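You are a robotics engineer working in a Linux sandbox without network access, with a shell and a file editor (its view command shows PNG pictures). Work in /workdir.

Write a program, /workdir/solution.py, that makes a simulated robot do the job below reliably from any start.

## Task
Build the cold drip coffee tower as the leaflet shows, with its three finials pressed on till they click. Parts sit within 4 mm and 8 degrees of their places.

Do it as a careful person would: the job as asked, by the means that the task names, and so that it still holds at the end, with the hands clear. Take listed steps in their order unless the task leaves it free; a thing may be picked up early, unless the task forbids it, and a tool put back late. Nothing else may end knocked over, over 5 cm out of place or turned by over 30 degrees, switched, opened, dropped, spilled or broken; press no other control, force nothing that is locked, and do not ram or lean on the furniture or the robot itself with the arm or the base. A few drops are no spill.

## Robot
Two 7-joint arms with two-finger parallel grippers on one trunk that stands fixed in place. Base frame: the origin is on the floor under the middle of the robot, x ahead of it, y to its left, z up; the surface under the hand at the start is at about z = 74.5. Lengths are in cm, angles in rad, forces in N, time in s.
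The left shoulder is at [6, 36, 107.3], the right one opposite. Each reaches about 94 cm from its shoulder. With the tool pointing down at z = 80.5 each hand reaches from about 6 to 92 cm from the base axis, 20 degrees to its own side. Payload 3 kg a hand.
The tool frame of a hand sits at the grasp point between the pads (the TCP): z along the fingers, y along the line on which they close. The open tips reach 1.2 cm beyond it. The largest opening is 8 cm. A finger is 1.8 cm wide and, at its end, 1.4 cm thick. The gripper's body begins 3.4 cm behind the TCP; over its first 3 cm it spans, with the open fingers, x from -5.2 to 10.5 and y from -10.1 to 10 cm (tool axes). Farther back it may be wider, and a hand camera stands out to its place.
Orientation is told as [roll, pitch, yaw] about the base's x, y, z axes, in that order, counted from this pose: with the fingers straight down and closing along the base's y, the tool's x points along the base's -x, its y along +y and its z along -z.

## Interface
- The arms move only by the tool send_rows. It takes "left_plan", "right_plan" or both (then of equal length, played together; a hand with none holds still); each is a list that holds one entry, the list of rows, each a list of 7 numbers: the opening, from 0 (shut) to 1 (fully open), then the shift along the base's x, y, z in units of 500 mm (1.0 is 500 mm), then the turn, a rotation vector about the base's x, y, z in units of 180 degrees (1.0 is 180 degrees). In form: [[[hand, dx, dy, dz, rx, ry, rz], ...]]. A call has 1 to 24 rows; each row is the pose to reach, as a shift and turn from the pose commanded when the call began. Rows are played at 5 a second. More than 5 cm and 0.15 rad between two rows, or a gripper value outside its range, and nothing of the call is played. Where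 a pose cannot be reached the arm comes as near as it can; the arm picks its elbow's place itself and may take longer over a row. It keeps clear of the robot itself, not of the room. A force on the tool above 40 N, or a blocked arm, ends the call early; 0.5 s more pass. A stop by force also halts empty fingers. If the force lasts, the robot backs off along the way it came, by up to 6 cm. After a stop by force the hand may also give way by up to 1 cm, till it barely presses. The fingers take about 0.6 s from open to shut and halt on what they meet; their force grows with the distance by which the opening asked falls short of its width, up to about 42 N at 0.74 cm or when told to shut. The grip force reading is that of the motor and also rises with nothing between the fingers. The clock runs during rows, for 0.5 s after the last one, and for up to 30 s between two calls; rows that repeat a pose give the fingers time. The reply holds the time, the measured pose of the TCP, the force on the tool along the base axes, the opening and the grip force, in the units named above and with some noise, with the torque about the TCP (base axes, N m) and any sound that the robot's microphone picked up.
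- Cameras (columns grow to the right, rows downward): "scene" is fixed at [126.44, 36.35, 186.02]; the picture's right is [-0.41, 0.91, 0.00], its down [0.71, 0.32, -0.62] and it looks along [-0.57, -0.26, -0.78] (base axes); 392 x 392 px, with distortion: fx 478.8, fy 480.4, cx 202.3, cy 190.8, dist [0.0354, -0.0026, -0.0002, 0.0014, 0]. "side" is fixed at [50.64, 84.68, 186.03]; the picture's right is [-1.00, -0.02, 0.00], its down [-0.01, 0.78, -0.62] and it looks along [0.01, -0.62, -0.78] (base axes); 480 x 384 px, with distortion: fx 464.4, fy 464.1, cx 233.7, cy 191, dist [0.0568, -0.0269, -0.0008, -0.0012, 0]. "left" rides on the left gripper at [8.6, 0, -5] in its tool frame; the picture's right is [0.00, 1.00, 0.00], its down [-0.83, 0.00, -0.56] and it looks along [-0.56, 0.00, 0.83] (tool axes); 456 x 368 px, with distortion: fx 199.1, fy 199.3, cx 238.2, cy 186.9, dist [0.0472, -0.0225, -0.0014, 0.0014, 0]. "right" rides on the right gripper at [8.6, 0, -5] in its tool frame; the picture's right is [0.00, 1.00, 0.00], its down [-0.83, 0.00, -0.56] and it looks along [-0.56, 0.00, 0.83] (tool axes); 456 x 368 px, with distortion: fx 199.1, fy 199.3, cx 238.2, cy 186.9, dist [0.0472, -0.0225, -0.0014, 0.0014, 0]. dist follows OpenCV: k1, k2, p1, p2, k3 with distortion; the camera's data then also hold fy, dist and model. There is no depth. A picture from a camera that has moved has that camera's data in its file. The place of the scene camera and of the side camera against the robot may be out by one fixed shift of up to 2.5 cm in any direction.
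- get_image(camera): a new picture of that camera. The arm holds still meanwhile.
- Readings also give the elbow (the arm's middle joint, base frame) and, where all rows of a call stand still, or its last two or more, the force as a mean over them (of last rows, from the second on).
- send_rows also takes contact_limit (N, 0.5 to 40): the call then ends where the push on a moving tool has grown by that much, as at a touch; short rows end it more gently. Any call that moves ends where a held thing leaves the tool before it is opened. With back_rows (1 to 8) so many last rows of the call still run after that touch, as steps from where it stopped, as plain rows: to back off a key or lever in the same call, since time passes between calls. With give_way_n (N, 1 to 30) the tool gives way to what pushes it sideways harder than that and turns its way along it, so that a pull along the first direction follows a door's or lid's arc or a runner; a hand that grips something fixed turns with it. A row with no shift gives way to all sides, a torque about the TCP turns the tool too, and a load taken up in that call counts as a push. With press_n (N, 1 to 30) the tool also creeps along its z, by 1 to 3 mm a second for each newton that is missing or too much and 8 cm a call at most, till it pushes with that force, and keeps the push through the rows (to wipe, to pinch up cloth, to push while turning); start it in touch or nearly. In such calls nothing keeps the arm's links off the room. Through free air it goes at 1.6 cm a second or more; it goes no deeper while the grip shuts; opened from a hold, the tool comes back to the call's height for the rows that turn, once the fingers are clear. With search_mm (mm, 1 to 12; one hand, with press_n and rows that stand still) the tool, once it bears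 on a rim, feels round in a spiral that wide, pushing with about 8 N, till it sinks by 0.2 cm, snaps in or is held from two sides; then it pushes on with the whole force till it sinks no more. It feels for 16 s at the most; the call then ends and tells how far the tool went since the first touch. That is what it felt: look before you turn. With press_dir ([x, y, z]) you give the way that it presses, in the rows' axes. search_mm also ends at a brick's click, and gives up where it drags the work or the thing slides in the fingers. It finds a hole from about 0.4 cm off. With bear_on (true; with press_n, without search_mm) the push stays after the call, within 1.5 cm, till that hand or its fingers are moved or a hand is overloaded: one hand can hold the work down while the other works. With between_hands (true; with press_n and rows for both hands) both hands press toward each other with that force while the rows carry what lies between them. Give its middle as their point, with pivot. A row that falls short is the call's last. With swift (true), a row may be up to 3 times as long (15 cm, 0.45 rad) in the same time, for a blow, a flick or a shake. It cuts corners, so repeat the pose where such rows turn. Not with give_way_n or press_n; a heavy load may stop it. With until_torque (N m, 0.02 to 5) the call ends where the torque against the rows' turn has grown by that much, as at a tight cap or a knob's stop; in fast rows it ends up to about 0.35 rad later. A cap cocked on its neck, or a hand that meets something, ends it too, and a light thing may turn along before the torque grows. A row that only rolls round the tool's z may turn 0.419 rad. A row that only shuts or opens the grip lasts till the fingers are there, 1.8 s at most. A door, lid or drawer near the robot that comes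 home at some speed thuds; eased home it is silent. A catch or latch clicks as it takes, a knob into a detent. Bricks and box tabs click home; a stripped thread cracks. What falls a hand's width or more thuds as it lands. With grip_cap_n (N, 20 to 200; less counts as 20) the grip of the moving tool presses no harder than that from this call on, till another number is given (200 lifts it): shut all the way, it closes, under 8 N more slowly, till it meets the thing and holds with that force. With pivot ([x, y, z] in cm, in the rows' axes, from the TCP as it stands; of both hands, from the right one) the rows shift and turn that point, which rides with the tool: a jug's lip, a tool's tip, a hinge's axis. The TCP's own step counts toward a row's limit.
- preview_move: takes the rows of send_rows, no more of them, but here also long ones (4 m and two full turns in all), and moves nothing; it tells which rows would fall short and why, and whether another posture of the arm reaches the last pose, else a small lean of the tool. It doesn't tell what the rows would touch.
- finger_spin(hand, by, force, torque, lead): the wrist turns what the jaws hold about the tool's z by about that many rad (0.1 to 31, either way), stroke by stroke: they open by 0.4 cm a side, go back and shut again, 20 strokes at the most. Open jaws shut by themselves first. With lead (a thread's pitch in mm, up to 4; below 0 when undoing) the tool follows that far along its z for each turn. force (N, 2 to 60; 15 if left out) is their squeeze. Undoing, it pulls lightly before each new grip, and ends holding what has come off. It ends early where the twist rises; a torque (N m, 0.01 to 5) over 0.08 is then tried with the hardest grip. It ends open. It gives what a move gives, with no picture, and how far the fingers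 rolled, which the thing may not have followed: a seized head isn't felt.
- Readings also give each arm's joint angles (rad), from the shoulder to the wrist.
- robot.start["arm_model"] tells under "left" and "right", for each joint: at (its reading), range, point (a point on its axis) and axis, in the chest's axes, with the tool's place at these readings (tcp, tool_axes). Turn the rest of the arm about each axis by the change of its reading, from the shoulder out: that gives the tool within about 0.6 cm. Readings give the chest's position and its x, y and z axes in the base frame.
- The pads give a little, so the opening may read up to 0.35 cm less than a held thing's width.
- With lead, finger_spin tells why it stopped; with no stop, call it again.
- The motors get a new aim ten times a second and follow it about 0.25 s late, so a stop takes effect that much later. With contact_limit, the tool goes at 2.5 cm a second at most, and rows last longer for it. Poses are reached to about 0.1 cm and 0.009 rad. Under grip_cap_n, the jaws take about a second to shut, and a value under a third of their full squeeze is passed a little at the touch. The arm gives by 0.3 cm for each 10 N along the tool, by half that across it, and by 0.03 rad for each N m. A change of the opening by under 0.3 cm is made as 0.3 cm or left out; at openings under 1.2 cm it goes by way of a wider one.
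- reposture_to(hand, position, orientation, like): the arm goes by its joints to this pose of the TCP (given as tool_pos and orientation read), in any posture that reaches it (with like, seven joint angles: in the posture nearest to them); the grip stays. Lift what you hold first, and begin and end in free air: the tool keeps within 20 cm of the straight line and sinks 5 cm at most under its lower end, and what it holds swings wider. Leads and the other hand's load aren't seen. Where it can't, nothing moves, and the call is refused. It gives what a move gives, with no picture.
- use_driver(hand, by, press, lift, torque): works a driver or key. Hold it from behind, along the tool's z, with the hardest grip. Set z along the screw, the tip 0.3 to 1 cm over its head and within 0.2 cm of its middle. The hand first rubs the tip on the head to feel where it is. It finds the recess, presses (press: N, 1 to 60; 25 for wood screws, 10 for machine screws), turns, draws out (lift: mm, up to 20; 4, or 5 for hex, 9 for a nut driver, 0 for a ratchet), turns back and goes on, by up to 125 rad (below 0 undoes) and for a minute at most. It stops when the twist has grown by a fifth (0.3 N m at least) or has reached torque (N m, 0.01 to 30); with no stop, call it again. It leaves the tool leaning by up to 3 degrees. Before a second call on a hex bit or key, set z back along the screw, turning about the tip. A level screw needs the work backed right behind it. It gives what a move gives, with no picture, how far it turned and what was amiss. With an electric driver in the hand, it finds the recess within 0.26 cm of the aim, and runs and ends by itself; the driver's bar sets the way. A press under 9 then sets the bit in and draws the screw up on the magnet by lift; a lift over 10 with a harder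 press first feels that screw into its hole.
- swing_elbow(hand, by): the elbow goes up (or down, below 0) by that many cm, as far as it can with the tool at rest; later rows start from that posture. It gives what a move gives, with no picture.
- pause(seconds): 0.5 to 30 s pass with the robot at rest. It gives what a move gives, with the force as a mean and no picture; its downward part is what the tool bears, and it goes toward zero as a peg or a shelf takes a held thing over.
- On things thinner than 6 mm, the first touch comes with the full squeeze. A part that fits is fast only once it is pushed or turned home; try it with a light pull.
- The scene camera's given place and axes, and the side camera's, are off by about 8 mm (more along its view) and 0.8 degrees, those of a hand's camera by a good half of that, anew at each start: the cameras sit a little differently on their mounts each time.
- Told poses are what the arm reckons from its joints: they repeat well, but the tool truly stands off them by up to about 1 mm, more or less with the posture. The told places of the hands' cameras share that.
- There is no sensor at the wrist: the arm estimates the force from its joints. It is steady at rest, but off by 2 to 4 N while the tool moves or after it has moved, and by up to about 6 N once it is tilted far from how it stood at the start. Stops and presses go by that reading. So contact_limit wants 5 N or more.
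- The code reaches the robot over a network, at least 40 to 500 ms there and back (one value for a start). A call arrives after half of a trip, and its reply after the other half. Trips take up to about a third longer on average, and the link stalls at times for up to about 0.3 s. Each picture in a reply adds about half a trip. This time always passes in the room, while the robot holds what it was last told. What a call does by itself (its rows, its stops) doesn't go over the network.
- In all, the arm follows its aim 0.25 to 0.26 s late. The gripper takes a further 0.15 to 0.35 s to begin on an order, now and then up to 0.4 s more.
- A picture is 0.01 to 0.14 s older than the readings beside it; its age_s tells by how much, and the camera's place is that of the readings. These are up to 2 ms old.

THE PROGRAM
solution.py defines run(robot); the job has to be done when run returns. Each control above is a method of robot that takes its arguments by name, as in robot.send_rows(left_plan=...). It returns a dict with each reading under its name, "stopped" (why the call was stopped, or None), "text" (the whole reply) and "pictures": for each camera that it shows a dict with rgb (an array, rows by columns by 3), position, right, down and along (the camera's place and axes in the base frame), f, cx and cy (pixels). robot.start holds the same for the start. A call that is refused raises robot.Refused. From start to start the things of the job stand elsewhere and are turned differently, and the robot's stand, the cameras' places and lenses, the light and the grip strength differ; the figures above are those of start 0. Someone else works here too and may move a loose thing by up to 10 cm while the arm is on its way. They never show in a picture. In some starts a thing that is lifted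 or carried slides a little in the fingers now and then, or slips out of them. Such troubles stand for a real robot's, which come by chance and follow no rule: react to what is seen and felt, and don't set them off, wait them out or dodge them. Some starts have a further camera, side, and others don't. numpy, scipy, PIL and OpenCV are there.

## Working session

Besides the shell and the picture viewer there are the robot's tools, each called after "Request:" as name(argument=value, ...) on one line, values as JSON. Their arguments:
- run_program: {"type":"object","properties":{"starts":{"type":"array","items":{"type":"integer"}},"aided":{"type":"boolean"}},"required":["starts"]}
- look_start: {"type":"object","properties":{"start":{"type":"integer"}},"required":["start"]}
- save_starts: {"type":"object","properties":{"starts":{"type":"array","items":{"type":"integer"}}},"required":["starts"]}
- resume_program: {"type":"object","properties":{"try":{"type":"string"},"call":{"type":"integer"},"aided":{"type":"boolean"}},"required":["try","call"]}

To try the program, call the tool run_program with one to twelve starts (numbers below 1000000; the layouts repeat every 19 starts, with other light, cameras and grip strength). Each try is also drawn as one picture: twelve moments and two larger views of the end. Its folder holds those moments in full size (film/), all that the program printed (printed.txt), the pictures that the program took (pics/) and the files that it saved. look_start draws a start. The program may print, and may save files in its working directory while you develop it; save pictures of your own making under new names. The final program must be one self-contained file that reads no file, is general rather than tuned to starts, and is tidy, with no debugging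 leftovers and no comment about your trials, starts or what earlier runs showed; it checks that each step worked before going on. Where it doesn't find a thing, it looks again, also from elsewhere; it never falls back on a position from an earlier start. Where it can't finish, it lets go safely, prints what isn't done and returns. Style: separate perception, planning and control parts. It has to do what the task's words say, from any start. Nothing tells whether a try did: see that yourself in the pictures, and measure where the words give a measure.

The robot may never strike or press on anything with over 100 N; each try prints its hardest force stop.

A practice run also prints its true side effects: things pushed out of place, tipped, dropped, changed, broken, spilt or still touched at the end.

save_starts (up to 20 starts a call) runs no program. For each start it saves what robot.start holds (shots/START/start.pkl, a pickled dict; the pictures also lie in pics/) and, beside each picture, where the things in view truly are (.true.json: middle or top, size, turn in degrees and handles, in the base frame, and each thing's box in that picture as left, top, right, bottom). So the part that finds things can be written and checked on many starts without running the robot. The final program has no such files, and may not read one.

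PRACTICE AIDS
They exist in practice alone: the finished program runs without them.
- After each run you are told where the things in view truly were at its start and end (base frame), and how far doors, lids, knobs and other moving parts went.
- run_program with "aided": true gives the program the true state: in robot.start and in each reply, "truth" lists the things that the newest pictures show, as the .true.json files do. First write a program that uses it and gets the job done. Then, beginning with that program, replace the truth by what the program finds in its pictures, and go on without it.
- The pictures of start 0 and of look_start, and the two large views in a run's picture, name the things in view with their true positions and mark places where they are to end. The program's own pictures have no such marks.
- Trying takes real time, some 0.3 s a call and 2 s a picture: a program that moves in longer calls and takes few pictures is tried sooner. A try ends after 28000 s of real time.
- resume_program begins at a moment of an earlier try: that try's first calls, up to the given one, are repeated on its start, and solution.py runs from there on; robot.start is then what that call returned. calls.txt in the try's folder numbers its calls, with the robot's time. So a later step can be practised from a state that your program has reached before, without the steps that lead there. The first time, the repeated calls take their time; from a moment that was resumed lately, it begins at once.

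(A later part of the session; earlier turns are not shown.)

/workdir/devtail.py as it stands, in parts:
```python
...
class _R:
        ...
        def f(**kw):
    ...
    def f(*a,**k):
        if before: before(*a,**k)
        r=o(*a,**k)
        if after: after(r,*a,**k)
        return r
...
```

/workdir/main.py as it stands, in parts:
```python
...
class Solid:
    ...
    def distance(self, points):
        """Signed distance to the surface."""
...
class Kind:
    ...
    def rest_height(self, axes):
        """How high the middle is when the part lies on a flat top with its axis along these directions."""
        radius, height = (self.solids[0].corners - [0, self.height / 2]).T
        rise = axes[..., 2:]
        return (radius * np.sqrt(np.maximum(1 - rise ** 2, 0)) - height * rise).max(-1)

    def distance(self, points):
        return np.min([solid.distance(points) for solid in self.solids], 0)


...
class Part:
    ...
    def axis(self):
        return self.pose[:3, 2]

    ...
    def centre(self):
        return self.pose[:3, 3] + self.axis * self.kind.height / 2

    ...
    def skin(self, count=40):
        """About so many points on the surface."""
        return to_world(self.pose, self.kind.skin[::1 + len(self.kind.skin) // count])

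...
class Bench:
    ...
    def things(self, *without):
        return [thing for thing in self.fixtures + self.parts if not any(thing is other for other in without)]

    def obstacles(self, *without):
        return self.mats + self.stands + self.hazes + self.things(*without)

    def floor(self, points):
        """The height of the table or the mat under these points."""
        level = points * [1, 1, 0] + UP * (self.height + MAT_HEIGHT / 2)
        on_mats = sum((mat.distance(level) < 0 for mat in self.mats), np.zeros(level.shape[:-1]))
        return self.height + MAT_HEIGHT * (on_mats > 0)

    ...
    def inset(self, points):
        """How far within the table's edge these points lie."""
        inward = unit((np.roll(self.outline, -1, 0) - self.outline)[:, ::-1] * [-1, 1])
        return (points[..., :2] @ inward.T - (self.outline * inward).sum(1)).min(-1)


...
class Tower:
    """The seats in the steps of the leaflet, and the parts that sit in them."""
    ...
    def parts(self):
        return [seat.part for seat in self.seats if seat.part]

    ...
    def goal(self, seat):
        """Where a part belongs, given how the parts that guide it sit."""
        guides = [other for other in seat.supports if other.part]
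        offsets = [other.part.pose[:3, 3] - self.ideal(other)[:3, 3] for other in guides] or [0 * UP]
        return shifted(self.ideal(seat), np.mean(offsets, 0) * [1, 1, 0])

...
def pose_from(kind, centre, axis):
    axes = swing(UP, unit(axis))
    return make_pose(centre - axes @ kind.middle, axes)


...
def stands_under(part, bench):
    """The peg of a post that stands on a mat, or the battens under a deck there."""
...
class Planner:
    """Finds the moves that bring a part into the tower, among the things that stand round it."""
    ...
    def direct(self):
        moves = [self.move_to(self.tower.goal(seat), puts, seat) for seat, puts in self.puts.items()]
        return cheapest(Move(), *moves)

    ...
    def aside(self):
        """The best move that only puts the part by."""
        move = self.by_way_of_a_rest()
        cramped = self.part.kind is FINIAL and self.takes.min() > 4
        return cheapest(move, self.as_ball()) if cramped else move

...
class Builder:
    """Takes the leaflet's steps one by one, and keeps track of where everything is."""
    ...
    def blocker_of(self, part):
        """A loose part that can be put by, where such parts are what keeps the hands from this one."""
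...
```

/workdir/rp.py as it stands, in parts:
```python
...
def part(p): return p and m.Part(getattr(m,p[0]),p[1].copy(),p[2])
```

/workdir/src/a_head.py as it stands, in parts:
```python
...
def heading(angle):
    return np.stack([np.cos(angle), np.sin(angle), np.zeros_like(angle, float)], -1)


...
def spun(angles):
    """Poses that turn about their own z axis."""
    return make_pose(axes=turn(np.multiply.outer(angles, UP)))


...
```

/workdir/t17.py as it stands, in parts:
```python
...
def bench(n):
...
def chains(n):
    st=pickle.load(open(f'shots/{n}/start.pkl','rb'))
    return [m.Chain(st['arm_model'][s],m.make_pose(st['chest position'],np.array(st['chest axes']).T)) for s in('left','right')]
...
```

```bash
cd /workdir; for d in runs/01[0-3]_*; do echo "== $d $(tail -1 $d/dev.txt | cut -c1-40)"; grep -E "MISHAP|search_near|search_table" $d/dev.txt | cut -c1-170 | awk '!s[substr($0,index($0,$4))]++' | head -12; done 2>/dev/null | head -150
```

```text
== runs/010_start12 931s c829 p230 END cpu 86
785s c669 p191 MISHAP the flask has shifted
792s c679 p194 MISHAP the flask is not where it was
803s c691 p198 search_near flask ['[ 60.98 -59.32  77.23] err[ 0.08 -0.02 -0.27] t89.2/91 s0.48']
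824s c737 p203 MISHAP the right arm finds no way to carry the flask
== runs/010_start4 1200s c891 p260 END cpu 106
187s c124 p37 MISHAP the short post slipped out of the left hand
188s c126 p37 MISHAP the left arm was held up: stopped in row 1 (left hand): the held thing left the tool; the commanded pose is now the measured one
192s c128 p37 MISHAP the left arm was held up: stopped in row 7 (left hand): the force on the tool passed its limit at 41 N (the readings are from after the stop); the co
366s c258 p77 search_table {}
482s c345 p102 MISHAP the grounds glass has been moved
495s c357 p106 search_near grounds glass ['[69.35 43.25 80.21] err[0.05 0.15 0.11] t0.1/0 s0.55']
519s c378 p113 search_near grounds glass ['[69.37 43.24 80.22] err[0.07 0.14 0.12] t0.3/0 s0.55']
542s c399 p120 search_near grounds glass ['[69.36 43.26 80.22] err[0.06 0.16 0.12] t0.2/0 s0.56']
869s c644 p192 MISHAP the finial has shifted
== runs/011_start3 908s c678 p205 END cpu 133
151s c106 p32 MISHAP the finial slipped out of the right hand
169s c122 p36 search_near finial ['[ 52.17 -19.21  76.45] err[ 4.07  3.99 -0.05] t0.0/0 s0.66', '[ 48.02 -23.22  76.55] err[-0.08 -0.02  0.05] t9.2/0 s0.77', '[53.36 -9.8
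662s c513 p152 MISHAP no grip was found for the finial
688s c528 p157 MISHAP the fingers closed to 0.0 cm on the finial
== runs/011_start5 213s c141 p35 END cpu 42
180s c121 p35 MISHAP the right arm finds no way to carry the finial
181s c122 p35 MISHAP no place was found to put down the finial
== runs/011_start8 724s c817 p162 END cpu 98
724s c561 p162 MISHAP the left arm finds no way back
== runs/011_start9 1173s c719 p212 END cpu 122
968s c578 p167 MISHAP the finial has shifted
982s c588 p170 MISHAP no grip was found for the finial
== runs/012_start1 1558s c1193 p345 END cpu 139
280s c214 p61 MISHAP the short post does not go in
357s c274 p77 MISHAP the short post does not sit in its place
371s c282 p79 MISHAP the short post is not where it was
382s c294 p83 search_near short post ['[69.62 31.6  81.95] err[ 0.12 -0.    0.15] t0.4/0 s0.56', '[52.95  9.64 83.11] err[0.15 0.14 0.11] t0.0/0 s0.61']
449s c351 p101 search_table {'short post': 2}
== runs/012_start14 1025s c749 p215 END cpu 125
== runs/012_start16 923s c690 p195 END cpu 110
== runs/012_start3 2023s c1505 p436 END cpu 196
678s c486 p141 MISHAP the deck slipped out of the left hand
692s c500 p145 search_near deck ['[58.84 -1.3  87.5 ] err[-0.06 -0.1  -0.1 ] t0.1/0 s0.53 dyaw-1.2', '[51.42 25.86 76.7 ] err[0.02 0.26 0.  ] t5.7/6 s0.75 dyaw-0.1']
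723s c530 p153 search_near deck ['[58.84 -1.3  87.5 ] err[-0.06 -0.1  -0.1 ] t0.1/0 s0.53 dyaw-1.2', '[51.56 26.09 76.67] err[ 0.06  0.19 -0.03] t5.8/6 s0.77 dyaw-0.3']
873s c653 p187 MISHAP the finial does not go in
900s c673 p192 MISHAP the finial is not where it was
913s c687 p196 search_near finial ['[ 47.97 -23.26  76.55] err[-0.13 -0.06  0.05] t0.0/0 s0.71', '[ 52.13 -19.22  76.49] err[ 4.03  3.98 -0.01] t0.0/0 s0.63']
992s c748 p214 search_table {'finial': 2}
== runs/012_start5 1238s c863 p210 END cpu 145
988s c721 p199 MISHAP a finial did not click
== runs/012_start6 1326s c769 p217 END cpu 124
830s c475 p138 MISHAP the deck slipped out of the left hand
847s c489 p142 search_near deck ['[56.75 11.7  87.62] err[ 0.05 -0.    0.02] t0.0/0 s0.64 dyaw0.7', '[49.61 43.83 77.15] err[-0.09  0.13  0.05] t0.3/0 s0.73 dyaw-0.2']
== runs/012_start8 1214s c844 p240 END cpu 154
658s c476 p143 MISHAP no grip was found for the finial
== runs/012_start9 818s c477 p122 END cpu 93
577s c332 p95 MISHAP the right arm finds no way to the filter stone
== runs/013_start0 1027s c778 p223 END cpu 138
150s c108 p33 MISHAP the carafe is not where it was
165s c122 p37 search_near carafe ['[51.78 23.37 78.87] err[-0.12  0.17 -0.43] t3.6/0 s0.41']
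189s c145 p44 search_near carafe ['[51.84 23.34 78.88] err[-0.06  0.14 -0.42] t2.5/0 s0.40']
654s c482 p141 MISHAP the long post slipped out of the right hand
666s c496 p145 search_near long post ['[46.75 -2.11 94.9 ] err[-0.05  0.09  0.  ] t0.0/0 s0.63', '[37.9   4.11 94.91] err[0.   0.11 0.01] t0.0/0 s0.69', '[ 61.97 -23.15  
== runs/013_start10 1192s c850 p242 END cpu 170
231s c145 p42 MISHAP the carafe slipped out of the left hand
246s c161 p46 search_near carafe []
323s c221 p64 search_table {}
580s c407 p118 MISHAP the grounds glass is not where it was
596s c421 p122 search_near grounds glass ['[51.89 27.93 78.28] err[-0.01  0.03 -0.02] t90.9/90 s0.67']
== runs/013_start11 1324s c803 p222 END cpu 153
1093s c656 p182 MISHAP the finial does not go in
1132s c678 p188 MISHAP the finial has shifted
== runs/013_start13 1141s c750 p213 END cpu 153
288s c187 p55 MISHAP the left arm was held up: None
== runs/013_start15 774s c550 p155 END cpu 122
495s c353 p101 MISHAP the filter stone slipped out of the left hand
508s c367 p105 search_near filter stone []
582s c428 p123 search_table {}
653s c472 p134 MISHAP no grip was found for the filter stone
== runs/013_start17 1161s c751 p218 END cpu 145
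367s c230 p70 MISHAP the finial has been moved
383s c244 p74 search_near finial ['[ 58.25 -18.16  76.53] err[ 0.05 -0.06  0.03] t0.0/0 s0.74', '[ 53.03 -10.96  76.52] err[ 0.13 -0.06  0.02] t0.0/0 s0.72', '[ 50.68 -20
1078s c696 p203 MISHAP the lid is not where it was
1094s c710 p207 search_near lid ['[ 64.56 -15.56  76.96] err[ 0.06 -0.06 -0.04] t0.1/0 s0.68']
== runs/013_start2 1279s c803 p227 END cpu 149
223s c137 p40 MISHAP the left arm was held up: None
1082s c676 p192 MISHAP the flask slipped out of the right hand
1101s c692 p196 search_near flask ['[ 80.49 -51.27  77.44] err[-0.01  0.03 -0.06] t90.7/90 s0.51']
1151s c725 p205 search_near flask ['[ 81.06 -51.39  77.39] err[ 0.06  0.01 -0.11] t90.9/90 s0.52']
== runs/013_start7 1057s c699 p202 END cpu 131
```

```bash
cd /workdir; cat rp.py dev.py lg.sh t28.py; cat src/h_kin.py
```

```text
from dev import *
import glob,functools
class Run:
    def __init__(s,d):
        s.d='runs/'+d; s.L=pickle.load(open(s.d+'/log.pkl','rb')); s.V=[l for l in s.L if l['ev']=='view']; s.E=[l for l in s.L if l['ev'] not in('view','play')]
        s.F=sorted([f for f in glob.glob(s.d+'/pics/*.png') if not os.path.basename(f).startswith('000')],key=lambda f:int(os.path.basename(f).split('_')[0]))
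        assert len(s.F)>=len(s.V),(len(s.F),len(s.V))
    def view(s,n):
        l=s.V[n]; v=m.View(dict(l['pic'],rgb=np.ascontiguousarray(cv2.imread(s.F[n])[...,::-1])),l['mount'],l['gap'],part(l['load'])); v.n=n; v.truth=l['truth']; v.side=l['side']; return v
    def views(s,e): return [s.view(n) for n in e['views']]
    def bench(s,e):
        B=m.Bench(e['height'],e['outline']); B.mats=[m.Prism(*x) for x in e['mats']]; B.parts=[part(p) for p in e['parts']]
        B.fixtures=[part(x) if isinstance(x[0],str) else m.Prism(*x) for x in e['fix']]; B.bare=s.E[0]['bare']; return B
    def tower(s,e,B):
        T=m.Tower(B.parts[e['seats'][0]])
        for seat,i in zip(T.seats,e['seats']): seat.part=None if i is None else B.parts[i]
        return T
    def events(s,ev,kind=None):
        return [e for e in s.E if e['ev']==ev and (kind is None or (e['load'] if ev=='load' else e['parts'][e['part']])[0]==kind)]
def part(p): return p and m.Part(getattr(m,p[0]),p[1].copy(),p[2])
import main as m,pickle,numpy as np,os,cv2
from lay import truth
np.set_printoptions(precision=2,suppress=True,linewidth=170)
STARTS=(1,2,3,5,6,8,9,10,14,15,16,18)
def survey(n,tags=('survey',)):
    L=pickle.load(open(f'/workdir/runs/009_start{n}/log.pkl','rb')); out={}
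    f=f'/workdir/cache/m{n}.pkl'; os.makedirs('/workdir/cache',exist_ok=True)
    if not os.path.exists(f):
        pickle.dump({s:m.calibrate([m.View(l['pic']) for l in L if l['side']==s and l['tag']=='survey'],74.5) for s in('left','right')},open(f,'wb'))
    M=pickle.load(open(f,'rb'))
    return {s:[m.View(l['pic'],M[s][0]) for l in L if l['side']==s and l['tag'] in tags] for s in M}
KINDS={'drip tower base':m.BASE,'drip carafe':m.CARAFE,'short tower post':m.SHORT_POST,'long tower post':m.LONG_POST,'tower deck':m.DECK,'grounds glass':m.GROUNDS_GLASS,'filter stone':m.STONE,'water flask':m.FLASK,'flask lid':m.LID,'finial':m.FINIAL}
def tpart(t):
    k=KINDS[t['name']];y=np.radians(t['yaw']);tl=np.radians(t['tilt'])
    R=m.turn(m.UP*y)@m.turn(m.EX*tl)@m.turn(m.UP*np.pi/2)
    return m.Part(k,m.make_pose(np.array(t['centre'])-R@k.middle,R))
def tparts(T): return [tpart(t) for t in (T['things'] if isinstance(T,dict) else T) if t['name'] in KINDS]
def crop(view,parts,things=(),size=220,focus=None,pad=1.25):
    p=focus or parts[0]; c=view.project(p.centre[None])[0]; r=max(14,p.reach*pad*view.focal[0]/((p.centre-view.eye)@view.pose[:3,2]))
    s=size/(2*r); A=np.array([[s,0,size/2-s*c[0]],[0,s,size/2-s*c[1]]])
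    im=cv2.warpAffine(np.ascontiguousarray(view.rgb[...,::-1]),A,(size,size),flags=cv2.INTER_CUBIC)
    for q in parts:
        pts,_=m.visible_contour([q],np.eye(4),view,[t for t in things if t is not q])
        for u in view.project(pts) if len(pts) else []:
            u=A@[*u,1]; cv2.circle(im,(int(u[0]*16),int(u[1]*16)),10,(255,0,255) if q is p else (255,255,0),-1,cv2.LINE_AA,4)
    return im
def facing(V,p,n):
    o=[v for v in V if v.shows(v.project(p.centre[None]))[0]]
    return sorted(o,key=lambda v:np.linalg.norm(v.eye-p.centre))[:n]
from sheet import sheet

PAL=np.array([[60,90,130],[120,200,200],[160,0,160],[255,0,0],[0,128,255],[0,255,255],[255,255,0],[255,255,255]],'f')
def paint(c): return np.clip(c.astype('f')@PAL/(255 if c.dtype==np.uint8 else 1),0,255).astype('u1')
def report(B,P):
    s=''
    for k in list(m.CONTENTS)+[m.HOLDER]:
        F=[p for p in B.parts+B.fixtures if getattr(p,'kind',0) is k];s+=k.name[:2]+k.name[-1]+':'
        for p in F:
            d=min([np.linalg.norm(p.centre-q.centre) for q in P if q.kind is k]+[99]);tl=np.degrees(np.arccos(p.axis[2]))
            s+=f'{p.score*100:.0f}'+(f'/{d:.1f}' if .25<d<3 or (d>3 and k not in(m.FINIAL,m.HOLDER)) else '')+(f'/t{tl:.0f}' if tl>5 else '')+' '
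        if len(F)<m.CONTENTS.get(k,2): s+='MISSING '
    return s
def dbg(C):
    o=[]
    for p in sorted(C,key=lambda p:-p.score):
        if sum(q.kind is p.kind and np.linalg.norm(q.centre-p.centre)<3 for q in o)<1 and sum(q.kind is p.kind for q in o)<5:o.append(p)
    print(' '.join(f'{p.kind.name[:4]}({p.centre[0]:.0f},{p.centre[1]:.0f},{p.centre[2]:.0f} t{np.degrees(np.arccos(p.axis[2])):.0f}){p.score*100:.0f}' for p in o))
#!/bin/bash
# usage: lg.sh dir [grep pattern]
grep -v "as much as was asked" runs/$1/dev.txt | grep -v "send_rows  \['stops so far[^']*'\]" | sed 's/; the commanded pose is now the measured one//; s/stopped in row//' | grep -E "${2:-.}" | cut -c1-${3:-170}
from rp import *
import sys
R=Run(sys.argv[1]); c=np.array(eval(sys.argv[2])); r=float(sys.argv[3]); ims=[]
for n in eval(sys.argv[4]):
    v=R.view(n); k=m.Kind('x',m.FINIAL.solids); k.reach=r; p=m.Part(k,m.make_pose(c-k.middle))
    im=crop(v,[],size=300,focus=p,pad=1.); cv2.putText(im,str(n),(3,15),0,.5,(0,255,0)); ims.append(im)
print(cv2.imwrite('v/a.png',np.vstack([np.hstack(ims[i:i+5]+[ims[0]*0]*(5-len(ims[i:i+5]))) for i in range(0,len(ims),5)])))
# ======================================================================================
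# Planning
# ======================================================================================

# ---- Kinematics ----------------------------------------------------------------------

EASY_POSTURE = np.array([0.2, 0.0, 0.0, 2.1, 0.0, 1.15, -0.8])


class Chain:
    """The joints of one arm. All methods work on many postures at once."""

    def __init__(self, model, chest):
        self.zero = np.array(model["at"], float)
        self.limits = np.array(model["range"], float).T + [[0.06], [-0.06]]
        self.limits[0, 3] = 0.62  # the controller treats a straighter elbow as stretched
        self.points = to_world(chest, np.array(model["point"], float))
        self.axes = unit(model["axis"]) @ chest[:3, :3].T
        self.tool = chest @ make_pose(model["tcp"], Rotation.from_matrix(np.transpose(model["tool_axes"])).as_matrix())
        self.crosses = np.cross(np.eye(3), self.axes[:, None])
        self.shoulder = self.points[1]
        self.mirror = np.sign((self.points[3] - self.points[4]) @ self.axes[4])  # the arms are mirror images

    def forward(self, joints):
        """The points and axes of the joints, and the tool's pose."""
        angles = (joints - self.zero)[..., None, None]
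        turns = np.eye(3) + np.sin(angles) * self.crosses + (1 - np.cos(angles)) * (self.crosses @ self.crosses)
        links = make_pose(self.points - (turns @ self.points[..., None])[..., 0], turns)
        for k in range(1, 7):
            links[:, k] = links[:, k - 1] @ links[:, k]
        points = (links[..., :3, :3] @ self.points[..., None])[..., 0] + links[..., :3, 3]
        return points, (links[..., :3, :3] @ self.axes[..., None])[..., 0], links[:, 6] @ self.tool

    def solve(self, targets, joints, steps, ease=0.0):
        """Postures that reach the targets from the given ones, and whether they do."""
        for step in range(steps + 1):
            points, axes, tools = self.forward(joints)
            error = np.c_[(targets[:, :3, 3] - tools[:, :3, 3]) / 30,
                          rotvec(targets[:, :3, :3] @ tools[:, :3, :3].transpose(0, 2, 1))]
            if step == steps:
                return joints, np.linalg.norm(error, axis=1) < 0.012
            columns = np.concatenate([np.cross(axes, tools[:, None, :3, 3] - points) / 30, axes], 2)
            drift = (ease if step < steps - 3 else 0) * (EASY_POSTURE - joints) * [0.15, 0, 1, 0, 0.1, 0, 0]
            error = error - (columns * drift[..., None]).sum(1)
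            change = drift + (columns @ np.linalg.solve(columns.transpose(0, 2, 1) @ columns + 2e-3 * np.eye(6), error[..., None]))[..., 0]
            joints = np.clip(joints + change / np.maximum(1, np.abs(change).max(1, keepdims=True) / 0.5), *self.limits)

    def reach(self, targets):
        """Postures with the elbow up for targets anywhere, and whether they get there."""
        joints = np.tile(EASY_POSTURE, (len(targets), 1))
        _, axes, tools = self.forward(joints[:1])
        bearings = [np.arctan2(*(poses[:, 1::-1, 3] - self.shoulder[1::-1]).T) for poses in (targets, tools)]
        joints[:, 0] += (bearings[0] - bearings[1]) * axes[0, 0, 2]
        _, axes, tools = self.forward(joints)
        joints[:, 6] += twist_between(tools, targets) * np.sign(axes[0, 6] @ tools[0, :3, 2])
        return self.solve(targets, np.clip(joints, *self.limits), 14, ease=0.4)

    def follow(self, paths, joints):
        """The postures along paths of equal length, and whether each path can be followed."""
        track, able = [np.tile(joints, (len(paths), 1))], np.ones(len(paths), bool)
        for poses in paths.transpose(1, 0, 2, 3):
            joints, reached = self.solve(poses, track[-1], 3)
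            able &= reached
            track.append(joints)
        return np.stack(track[1:], 1), able

    def strain(self, joints):
        """How near the postures come to a joint's limit, a stretched arm or a straight wrist."""
        margin = np.minimum(joints - self.limits[0], self.limits[1] - joints)
        excess = np.concatenate([1 - margin / 0.35, (1.2 - joints[..., 3:4]) / 0.5, 1 - joints[..., 5:6] / 0.5,
                                 np.abs(joints[..., 4:5]) - 1.2], -1)
        return (np.maximum(excess, 0) ** 2).sum(-1)


def twist_between(start, end):
    """The turn about the tool's z that is left when its z has been swung from one pose to the other."""
    swung = swing(start[..., :3, 2], end[..., :3, 2]) @ start[..., :3, :3]
    return np.arctan2((swung[..., 1] * end[..., :3, 0]).sum(-1), (swung[..., 0] * end[..., :3, 0]).sum(-1))


def path_through(start, end, corners=(), laps=0, count=None, stride=4.0):
    """Poses along straight lines through the corners; the tool turns between the first corner and the last."""
    points = np.array([start[:3, 3], *corners, end[:3, 3]])
    twist = twist_between(start, end) + 2 * np.pi * laps
    lean = rotvec(swing(start[:3, 2], end[:3, 2]))
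    lengths = np.r_[0, np.cumsum(np.linalg.norm(np.diff(points, axis=0), axis=1) + 1e-3)]
    turned = np.interp(lengths, lengths[[1, -2] if len(corners) else [0, -1]], [0, 1])
    efforts = np.maximum(np.diff(lengths) / stride, np.diff(turned) * (abs(twist) + np.linalg.norm(lean)) / 0.13)
    marks = np.r_[0, np.cumsum(np.ceil(efforts))]
    rows = np.linspace(0, marks[-1], (count or int(marks[-1])) + 1)[1:]
    shares = np.interp(rows, marks, turned)[:, None]
    positions = np.stack([np.interp(rows, marks, points[:, k]) for k in range(3)], 1)
    return make_pose(positions, turn(shares * lean) @ start[:3, :3] @ turn(shares * twist * UP))
```

```bash
cd /workdir; cat > t43.py <<'E'
# random landing poses: how often does the planner find a way?
from t17 import *
import collections
def rest_axes(kind,rng):
    h=m.heading(rng.uniform(0,6.28))
    # stable axes: local minima of the centre of mass height
    opts={m.CARAFE:[(90,.6),(0,.3),(180,.1)],m.SHORT_POST:[(90,1)],m.LONG_POST:[(90,1)],m.DECK:[(0,.8),(180,.2)],m.GROUNDS_GLASS:[(90,.9),(180,.1)],
          m.STONE:[(104,.7),(0,.3)],m.FINIAL:[(90,.8),(0,.2)],m.FLASK:[(90,.9),(180,.1)],m.LID:[(0,.4),(127,.6)]}[kind]
    t=np.radians(rng.choice([a for a,b in opts],p=[b for a,b in opts]))
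    return np.sin(t)*h+np.cos(t)*m.UP
def cases(n,K,kinds):
    B=bench(n);C=chains(n);T=m.Tower([p for p in B.parts if p.kind is m.BASE][0])
    B.stands=[s for p in B.parts for s in m.stands_under(p,B)]
    for p in B.parts:
        if p.kind in(m.SHORT_POST,m.LONG_POST,m.LID) or (p.kind is m.FINIAL and p.axis[2]>.9): p.pose=m.pose_from(p.kind,p.centre,m.UP)
    for si,step in enumerate(T.steps):
        for j,_ in enumerate(step):
            free=[s for s in step if not s.part]
            p=max([p for p in B.parts if p.kind is step[0].kind and p not in T.parts()],key=lambda p:p.centre[1])
            c0=p.centre.copy(); rng=np.random.default_rng(n*100+si*4+j)
            for k in range(K if j==0 and (not kinds or p.kind in kinds) else 0):
                while 1:
                    c=c0+(T.foot.part.centre-c0)*rng.uniform(0,1)+np.r_[rng.normal(size=2)*9,0]; ax=rest_axes(p.kind,rng)
                    if B.inset(c)<2: continue
                    c[2]=B.floor(c)+p.kind.rest_height(ax); q=m.Part(p.kind,m.pose_from(p.kind,c,ax)@m.spun(rng.uniform(0,6)))
                    if min(t.distance(q.skin(200)).min() for t in B.obstacles(p))>-.12: break
                p.pose=q.pose; yield (n,si,k),B,C,T,p,free
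            s=free[0]; p.pose=T.goal(s); s.part=p
if __name__=='__main__':
    K=int(sys.argv[1]); kinds=[getattr(m,k) for k in sys.argv[2].split(',') if k!='-']; res=collections.defaultdict(list)
    for n in map(int,sys.argv[3:]):
        for key,B,C,T,p,free in cases(n,K,kinds):
            t=time.time();P=m.Planner(p,free,T,B,C,[0,0],[]);mv=P.direct()
            if not np.isfinite(mv.cost): mv=P.aside()
            tl=round(np.degrees(np.arccos(p.axis[2])))
            ok='D' if mv.seat else 'R' if mv.cost<30 else 'r' if np.isfinite(mv.cost) else 'N'
            if ok=='N':
                class X: pass
                b=m.Builder.__new__(m.Builder); b.bench=B;b.tower=T;b.tried=[];b.active=None;b.arms=[X(),X()]
                for a,c in zip(b.arms,C): a.chain=c
                if b.blocker_of(p): ok='B'
            res[p.kind.name,tl].append(ok)
            if ok in 'NBr': print(key,ok,p.kind.name,tl,p.centre,'tower %.0f leaflet %.0f near %.0f'%(T.distance(p.centre),min([f.distance(p.skin()).min() for f in B.fixtures if isinstance(f,m.Prism)]+[99]),min(o.distance(p.skin()).min() for o in B.things(p) if isinstance(o,m.Part) and o not in T.parts())),'takes',np.isfinite(P.takes).sum(),flush=True)
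    for k,v in sorted(res.items()): print('SUM',k,dict(collections.Counter(v)))
E
export OMP_NUM_THREADS=1; (timeout 560 python t43.py 6 - 1 2 3 5 6 8 > o1.txt 2>&1 &); timeout 560 python t43.py 6 - 9 10 14 15 16 18 > o2.txt 2>&1; sleep 5; grep -h SUM o1.txt o2.txt | sort; grep -hv SUM o1.txt o2.txt | wc -l;  grep -hv SUM o1.txt o2.txt | sort -k5 | head -70
```

```text
20
    tl=round(np.degrees(np.arccos(p.axis[2])))
    tl=round(np.degrees(np.arccos(p.axis[2])))
  tl=round(np.degrees(np.arccos(p.axis[2])))
  tl=round(np.degrees(np.arccos(p.axis[2])))
ValueError: cannot convert float NaN to integer
ValueError: cannot convert float NaN to integer
(1, 0, 5) N carafe 180 [62.47 -4.2  78.3 ] tower 11 leaflet 17 near 6 takes 42
(1, 0, 0) N carafe 180 [62.63 13.55 78.3 ] tower 13 leaflet 18 near 8 takes 70
(1, 0, 1) N carafe 180 [73.22 -2.76 78.3 ] tower 20 leaflet 6 near 7 takes 56
(9, 0, 5) B carafe 90 [50.87 21.83 78.5 ] tower 24 leaflet 14 near 0 takes 0
(9, 2, 2) N deck 180 [56.86  6.28 74.9 ] tower 18 leaflet 5 near 11 takes 0
/workdir/t43.py:35: RuntimeWarning: invalid value encountered in arccos
/workdir/t43.py:35: RuntimeWarning: invalid value encountered in arccos
  File "/workdir/t43.py", line 35, in <module>
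  File "/workdir/t43.py", line 35, in <module>
Traceback (most recent call last):
Traceback (most recent call last):
(9, 1, 1) B short post 90 [36.36 26.46 76.48] tower 26 leaflet 27 near 0 takes 0
(1, 1, 3) N short post 90 [64.28  9.55 75.48] tower 11 leaflet 14 near 11 takes 0
(1, 1, 0) N short post 90 [66.33 17.35 75.48] tower 18 leaflet 12 near 4 takes 0
```

```bash
cd /workdir; sed -i 's/np.arccos(p.axis\[2\])))$/np.arccos(np.clip(p.axis[2],-1,1))))/' t43.py
export OMP_NUM_THREADS=1; (timeout 1500 python t43.py 6 - 1 2 3 5 6 8 > o1.txt 2>&1 &); timeout 575 python t43.py 6 - 9 10 14 15 16 18 > o2.txt 2>&1; sleep 1; grep -h SUM o1.txt o2.txt | sort; grep -hv SUM o1.txt o2.txt | wc -l;  grep -hv SUM o1.txt o2.txt | sort -k5 | head -90
```

```text
SUM ('carafe', 0) {'D': 13}
SUM ('carafe', 0) {'D': 8}
SUM ('carafe', 180) {'N': 2}
SUM ('carafe', 180) {'N': 5}
SUM ('carafe', 90) {'D': 16, 'B': 2, 'N': 3}
SUM ('carafe', 90) {'D': 20, 'N': 3}
SUM ('deck', 0) {'D': 43, 'N': 11, 'B': 2}
SUM ('deck', 0) {'D': 44, 'N': 8, 'B': 3}
SUM ('deck', 180) {'N': 16}
SUM ('deck', 180) {'N': 17}
SUM ('filter stone', 0) {'D': 14}
SUM ('filter stone', 0) {'D': 8}
SUM ('filter stone', 104) {'D': 13, 'N': 9}
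SUM ('filter stone', 104) {'D': 14, 'N': 14}
SUM ('finial', 0) {'D': 4}
SUM ('finial', 0) {'N': 1, 'D': 8}
SUM ('finial', 90) {'D': 13, 'R': 17, 'N': 1, 'r': 1}
SUM ('finial', 90) {'D': 14, 'R': 8, 'N': 4, 'B': 1}
SUM ('flask', 180) {'N': 3}
SUM ('flask', 180) {'N': 4, 'R': 1}
SUM ('flask', 90) {'D': 24, 'R': 4, 'N': 3}
SUM ('flask', 90) {'D': 28, 'N': 4, 'R': 1}
SUM ('grounds glass', 180) {'N': 3}
SUM ('grounds glass', 180) {'N': 3}
SUM ('grounds glass', 90) {'D': 23, 'R': 5, 'N': 4, 'r': 1}
SUM ('grounds glass', 90) {'D': 31, 'N': 1, 'R': 1}
SUM ('lid', 0) {'D': 15}
SUM ('lid', 0) {'D': 17, 'N': 1}
SUM ('lid', 127) {'D': 6, 'N': 12}
SUM ('lid', 127) {'D': 6, 'N': 15}
SUM ('long post', 90) {'N': 12, 'B': 3, 'D': 15, 'R': 6}
SUM ('long post', 90) {'R': 6, 'D': 17, 'N': 7, 'B': 6}
SUM ('short post', 90) {'D': 24, 'B': 5, 'R': 3, 'N': 4}
SUM ('short post', 90) {'N': 5, 'D': 25, 'B': 3, 'R': 3}
202
(14, 0, 0) N carafe 180 [36.36 13.16 78.3 ] tower 13 leaflet 33 near 7 takes 95
(8, 0, 0) N carafe 180 [41.8  18.93 79.3 ] tower 16 leaflet 17 near 6 takes 80
(10, 0, 4) N carafe 180 [48.23 12.37 78.3 ] tower 14 leaflet 16 near 8 takes 72
(1, 0, 5) N carafe 180 [62.47 -4.2  78.3 ] tower 11 leaflet 17 near 6 takes 42
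(1, 0, 0) N carafe 180 [62.63 13.55 78.3 ] tower 13 leaflet 18 near 8 takes 70
(2, 0, 2) N carafe 180 [65.69 10.57 78.3 ] tower 12 leaflet 14 near 7 takes 65
(1, 0, 1) N carafe 180 [73.22 -2.76 78.3 ] tower 20 leaflet 6 near 7 takes 56
(18, 0, 5) N carafe 90 [39.99 25.24 77.5 ] tower 13 leaflet 34 near 0 takes 26
(9, 0, 5) B carafe 90 [50.87 21.83 78.5 ] tower 24 leaflet 14 near 0 takes 0
(14, 0, 1) B carafe 90 [54.67 23.88 78.5 ] tower 24 leaflet 16 near 3 takes 0
(3, 0, 4) N carafe 90 [66.2  10.52 77.5 ] tower 14 leaflet 12 near 4 takes 26
(18, 0, 1) N carafe 90 [67.15 29.47 77.5 ] tower 22 leaflet 9 near 4 takes 5
(3, 0, 3) N carafe 90 [69.12 12.29 77.5 ] tower 17 leaflet 10 near 1 takes 34
(6, 0, 1) N carafe 90 [70.74 20.12 77.5 ] tower 16 leaflet 11 near 5 takes 61
(16, 0, 3) N carafe 90 [79.52 30.64 77.5 ] tower 30 leaflet 1 near 4 takes 24
(9, 6, 4) N deck 0 [ 53.26 -37.22  75.9 ] tower 41 leaflet 20 near 0 takes 0
(14, 6, 4) N deck 0 [ 57.89 -22.13  75.9 ] tower 29 leaflet 3 near 1 takes 0
(18, 6, 5) N deck 0 [ 61.16 -25.4   75.9 ] tower 43 leaflet 9 near 0 takes 0
(5, 6, 4) N deck 0 [ 63.49 -17.58  75.9 ] tower 30 leaflet 13 near 0 takes 0
(3, 6, 3) B deck 0 [ 80.03 -26.18  74.9 ] tower 33 leaflet 4 near 2 takes 0
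(3, 2, 0) B deck 0 [46.4  22.49 75.9 ] tower 27 leaflet 29 near -0 takes 0
(8, 6, 4) N deck 0 [57.36 -0.13 74.9 ] tower 20 leaflet 2 near 10 takes 0
(8, 6, 5) N deck 0 [57.36 -0.82 74.9 ] tower 20 leaflet 2 near 9 takes 0
(14, 6, 3) N deck 0 [59.08  8.09 74.9 ] tower 16 leaflet 5 near 10 takes 0
(18, 2, 0) B deck 0 [59.45 53.03 75.9 ] tower 38 leaflet 16 near 0 takes 0
(14, 2, 0) B deck 0 [59.6  40.39 75.9 ] tower 41 leaflet 12 near 0 takes 0
(14, 6, 0) N deck 0 [59.71  9.32 74.9 ] tower 17 leaflet 5 near 11 takes 0
(14, 6, 2) N deck 0 [60.07  5.45 74.9 ] tower 17 leaflet 4 near 8 takes 0
(14, 6, 5) N deck 0 [62.35  4.99 74.9 ] tower 19 leaflet 1 near 8 takes 0
(18, 6, 4) N deck 0 [65.2   8.89 74.9 ] tower 17 leaflet 2 near 7 takes 0
(18, 6, 0) N deck 0 [65.57 12.03 74.9 ] tower 16 leaflet 2 near 10 takes 0
(6, 6, 4) N deck 0 [70.24  2.52 74.9 ] tower 16 leaflet 4 near 7 takes 0
(1, 6, 4) N deck 0 [72.04 -0.24 74.9 ] tower 18 leaflet 3 near 10 takes 0
(16, 6, 4) N deck 0 [73.11 16.46 74.9 ] tower 17 leaflet 7 near 18 takes 0
(16, 6, 0) N deck 0 [73.89  5.76 74.9 ] tower 17 leaflet 8 near 9 takes 0
(3, 6, 4) N deck 0 [74.03  7.15 74.9 ] tower 17 leaflet 2 near 21 takes 0
(6, 6, 0) N deck 0 [74.34 11.05 74.9 ] tower 18 leaflet 1 near 16 takes 0
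(2, 2, 1) B deck 0 [74.86 23.18 75.9 ] tower 28 leaflet 2 near 2 takes 0
(2, 6, 3) N deck 0 [78.38 -2.01 74.9 ] tower 20 leaflet 0 near 11 takes 0
(8, 6, 0) N deck 180 [ 26.3  -27.18  75.9 ] tower 32 leaflet 39 near 1 takes 0
(8, 6, 1) N deck 180 [ 28.03 -21.94  75.9 ] tower 27 leaflet 36 near -0 takes 0
(10, 6, 0) N deck 180 [ 38.66 -19.42  75.9 ] tower 19 leaflet 30 near -0 takes 0
(16, 6, 1) N deck 180 [ 49.62 -28.51  75.9 ] tower 40 leaflet 38 near 9 takes 0
(16, 6, 3) N deck 180 [ 52.49 -10.09  75.9 ] tower 21 leaflet 31 near 0 takes 0
(10, 6, 2) N deck 180 [ 53.4  -34.08  75.9 ] tower 34 leaflet 21 near -0 takes 0
(8, 6, 3) N deck 180 [ 54.62 -13.17  75.9 ] tower 23 leaflet 9 near -0 takes 0
(1, 6, 3) N deck 180 [ 54.96 -34.84  75.9 ] tower 39 leaflet 16 near 3 takes 0
(2, 6, 2) N deck 180 [ 59.7  -50.91  74.9 ] tower 51 leaflet 31 near 7 takes 0
(15, 6, 4) N deck 180 [ 60.8 -29.3  75.9] tower 39 leaflet 12 near 0 takes 0
(5, 6, 1) N deck 180 [43.9  -5.46 75.9 ] tower 17 leaflet 16 near 0 takes 0
(9, 6, 3) N deck 180 [44.14 19.02 75.9 ] tower 19 leaflet 18 near 11 takes 0
(10, 2, 3) N deck 180 [45.03 22.84 75.9 ] tower 24 leaflet 12 near -0 takes 0
(14, 2, 1) N deck 180 [46.11 22.4  75.9 ] tower 20 leaflet 20 near 0 takes 0
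(3, 2, 4) N deck 180 [52.41 17.43 75.9 ] tower 20 leaflet 22 near -0 takes 0
(2, 2, 0) N deck 180 [52.65 19.06 75.9 ] tower 19 leaflet 19 near 0 takes 0
(8, 6, 2) N deck 180 [53.84 -1.9  74.9 ] tower 17 leaflet 6 near 6 takes 0
(5, 2, 5) N deck 180 [54.44 35.26 75.9 ] tower 26 leaflet 17 near 5 takes 0
(5, 2, 4) N deck 180 [55.62 28.06 75.9 ] tower 19 leaflet 13 near 10 takes 0
(9, 6, 0) N deck 180 [56.42  6.65 74.9 ] tower 18 leaflet 6 near 16 takes 0
(16, 2, 1) N deck 180 [56.44 29.51 75.9 ] tower 19 leaflet 21 near 0 takes 0
(9, 6, 1) N deck 180 [56.5  -6.45 74.9 ] tower 19 leaflet 7 near 5 takes 0
(1, 2, 5) N deck 180 [56.51 25.62 75.9 ] tower 22 leaflet 21 near 2 takes 0
(9, 2, 2) N deck 180 [56.86  6.28 74.9 ] tower 18 leaflet 5 near 11 takes 0
(2, 2, 2) N deck 180 [58.79 23.13 75.9 ] tower 23 leaflet 13 near 1 takes 0
(5, 2, 0) N deck 180 [59.34 31.38 75.9 ] tower 23 leaflet 11 near 6 takes 0
(15, 2, 4) N deck 180 [59.36 27.97 75.9 ] tower 20 leaflet 11 near 9 takes 0
(16, 2, 2) N deck 180 [59.5  37.41 75.9 ] tower 27 leaflet 17 near 4 takes 0
(6, 2, 3) N deck 180 [60.16 49.2  75.9 ] tower 38 leaflet 21 near 3 takes 0
(16, 2, 3) N deck 180 [64.05 33.64 75.9 ] tower 24 leaflet 12 near 5 takes 0
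(6, 2, 4) N deck 180 [66.49 28.42 75.9 ] tower 19 leaflet 12 near 9 takes 0
(15, 2, 2) N deck 180 [67.18 24.75 75.9 ] tower 21 leaflet 3 near 12 takes 0
(2, 6, 5) N deck 180 [75.85  4.79 74.9 ] tower 18 leaflet 1 near 16 takes 0
(3, 4, 5) N filter stone 104 [ 52.88 -19.71  77.  ] tower 19 leaflet 29 near 0 takes 9
(8, 4, 2) N filter stone 104 [25.49 15.03 76.  ] tower 17 leaflet 35 near 20 takes 4
(9, 4, 4) N filter stone 104 [29.71 17.44 77.  ] tower 19 leaflet 36 near 27 takes 50
(10, 4, 4) N filter stone 104 [31.41 -5.7  76.  ] tower 15 leaflet 39 near 7 takes 0
(14, 4, 3) N filter stone 104 [36.05 20.83 76.  ] tower 20 leaflet 33 near 28 takes 0
(18, 4, 2) N filter stone 104 [39.16 27.04 76.  ] tower 15 leaflet 36 near 20 takes 0
(8, 4, 1) N filter stone 104 [40.65 14.04 76.  ] tower 11 leaflet 18 near 18 takes 0
(3, 4, 3) N filter stone 104 [40.85  7.49 76.  ] tower 20 leaflet 39 near 21 takes 10
(1, 4, 2) N filter stone 104 [40.86 16.23 76.  ] tower 19 leaflet 40 near 25 takes 18
(1, 4, 3) N filter stone 104 [42.15  6.75 76.  ] tower 13 leaflet 39 near 15 takes 0
(6, 4, 4) N filter stone 104 [45.    9.75 76.  ] tower 12 leaflet 35 near 7 takes 4
(3, 4, 0) N filter stone 104 [45.4   3.78 76.  ] tower 14 leaflet 35 near 15 takes 1
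(15, 4, 1) N filter stone 104 [47.6  18.39 76.  ] tower 10 leaflet 26 near 22 takes 0
(14, 4, 0) N filter stone 104 [50.08 21.95 77.  ] tower 20 leaflet 19 near 30 takes 39
(5, 4, 1) N filter stone 104 [53.33 50.4  77.  ] tower 41 leaflet 27 near 4 takes 18
(6, 4, 5) N filter stone 104 [53.78 28.8  77.  ] tower 17 leaflet 29 near 27 takes 6
(2, 4, 5) N filter stone 104 [54.24 26.29 77.  ] tower 26 leaflet 21 near 16 takes 17
(5, 4, 5) N filter stone 104 [56.8 34.3 77. ] tower 25 leaflet 19 near 8 takes 17
```

```bash
cd /workdir; cp -r src src_013; grep -n "open_gap\|grip_width\|grips_of\|rate_grips\|\.grips\|placements(" src/*.py | cut -c1-150; for d in runs/01[0-3]_*; do grep -B3 -E "slipped out" $d/dev.txt | grep -E "  gap|slipped|left the tool|load" | cut -c1-230 | sed 's/the commanded pose is now the measured one//; s/stopped in row//' ; done
```

```text
src/j_plan.py:7:def open_gap(kind):
src/j_plan.py:9:    return 7.2 if kind is DECK else min(8.0, kind.grips[0][1] + 2.0)
src/j_plan.py:17:def grip_width(kind):
src/j_plan.py:18:    return DECK_SPAN if kind is DECK else kind.grips[0][1]
src/j_plan.py:22:def grips_of(kind):
src/j_plan.py:30:    for (rank, (height, width)), slant, back in itertools.product(enumerate(kind.grips), slants, (0, 0.45, 0.7)):
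src/j_plan.py:33:        hand = np.concatenate([HAND_BODY, finger_spheres(width + 0.3), finger_spheres(open_gap(kind))])
src/j_plan.py:50:def rate_grips(kind, grips, pose, things, table_z, chains, slack=0.3):
src/j_plan.py:56:    flat, hand = tools.reshape(-1, 4, 4), hand_spheres(open_gap(kind))
src/j_plan.py:111:        self.grips, self.grip_costs = grips_of(part.kind)
src/j_plan.py:116:        return rate_grips(self.part.kind, self.grips, pose, things, self.bench.height, self.chains)
src/j_plan.py:215:def placements(load, goal, tool, chain, things, table_z):
src/j_plan.py:217:    tools, costs = rate_grips(load.kind, inverse(load.pose)[None], goal, things, table_z, [chain], 0.5)
src/l_build.py:241:        arm.set_gap(min(open_gap(part.kind), arm.opening * arm.WIDEST))
src/l_build.py:244:        arm.set_gap(open_gap(part.kind))
src/l_build.py:266:            if abs(arm.gap - grip_width(kind) + 0.1) > 0.45 + 0.3 * move.as_ball:
src/l_build.py:269:            arm.set_gap(open_gap(kind))
src/l_build.py:281:        for tool in placements(arm.load, goal, arm.pose, arm.chain, self.bench.obstacles(), self.bench.height)[:8]:
src/l_build.py:335:        arm.set_gap(open_gap(part.kind))
src/l_build.py:415:        middle = self.tower.goal(seat)[:3, 3] + (FINIAL.grips[0][0] + 0.15) * UP
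src/l_build.py:417:            arm = self.hover(middle, open_gap(FINIAL), [yaw, yaw + np.pi])
src/l_build.py:420:                arm.set_gap(open_gap(FINIAL))
src/l_build.py:449:                arm.set_gap(min(grip_width(part.kind), 2.0))
src/l_build.py:455:                if placements(load, goal, arm.pose, arm.chain, self.bench.obstacles(), self.bench.height):
187s c124 p37 MISHAP the short post slipped out of the left hand
151s c106 p32     send_rows  5 (right hand): the held thing left the tool; the commanded pose is now the [] [52.85, -13.28, 79.75] [1.8, 2.0, 0.2] 0.0
151s c106 p32 MISHAP the finial slipped out of the right hand
676s c484 p141   gap 5.75 q [ 0.02  0.32 -0.06  2.45  0.06  0.38 -0.61]
678s c486 p141     send_rows  7 (left hand): the held thing left the tool; the commanded pose is now the  [] [53.06, 26.46, 97.76] [-1.3, 0.2, -0.3] 0.51
678s c486 p141 MISHAP the deck slipped out of the left hand
707s c514 p149     send_rows  4 (left hand): the held thing left the tool; the commanded pose is now the  [] [53.5, 29.93, 81.11] [-2.1, 1.9, 0.9] 0.48
707s c514 p149 MISHAP the deck slipped out of the left hand
827s c473 p138   gap 5.74 q [-0.26  0.31 -0.01  2.46 -0.01  0.37 -0.81]
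830s c475 p138     send_rows  7 (left hand): the held thing left the tool; the commanded pose is now the  ['heard: thud'] [51.68, 41.79, 100.44] [1.1, -0.9, -0.8] 0.52
830s c475 p138 MISHAP the deck slipped out of the left hand
654s c482 p141     send_rows  6 (right hand): the held thing left the tool; the commanded pose is now the [] [61.91, -23.12, 91.11] [-1.1, -1.1, -2.1] 0.0
654s c482 p141 MISHAP the long post slipped out of the right hand
229s c143 p42   gap 5.92 q [ 0.07  0.26  0.32  2.46 -0.18  0.45  0.8 ]
231s c145 p42     send_rows  5 (left hand): the held thing left the tool; the commanded pose is now the  [] [50.0, 2.18, 85.26] [-2.3, -1.0, 1.1] 4.9
231s c145 p42 MISHAP the carafe slipped out of the left hand
491s c351 p101   gap 1.23 q [-0.24 -0.08  0.44  2.71  0.02  0.77 -0.09]
495s c353 p101     send_rows  15 (left hand): the held thing left the tool; the commanded pose is now the ['heard: thud, thud'] [60.12, 1.57, 103.7] [-0.5, -0.2, -0.3] 0.0
495s c353 p101 MISHAP the filter stone slipped out of the left hand
1082s c676 p192     send_rows  6 (right hand): the held thing left the tool; the commanded pose is now the [] [75.61, -43.39, 88.73] [-0.4, 0.9, 0.0] 4.97
1082s c676 p192 MISHAP the flask slipped out of the right hand
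1129s c709 p201   gap 5.9 q [-0.51  1.04  0.35  1.22 -0.13  0.75 -2.4 ]
1131s c711 p201     send_rows  7 (right hand): the held thing left the tool; the commanded pose is now the [] [73.09, -43.23, 94.57] [-0.6, -0.6, -0.1] 0.79
1131s c711 p201 MISHAP the flask slipped out of the right hand
```

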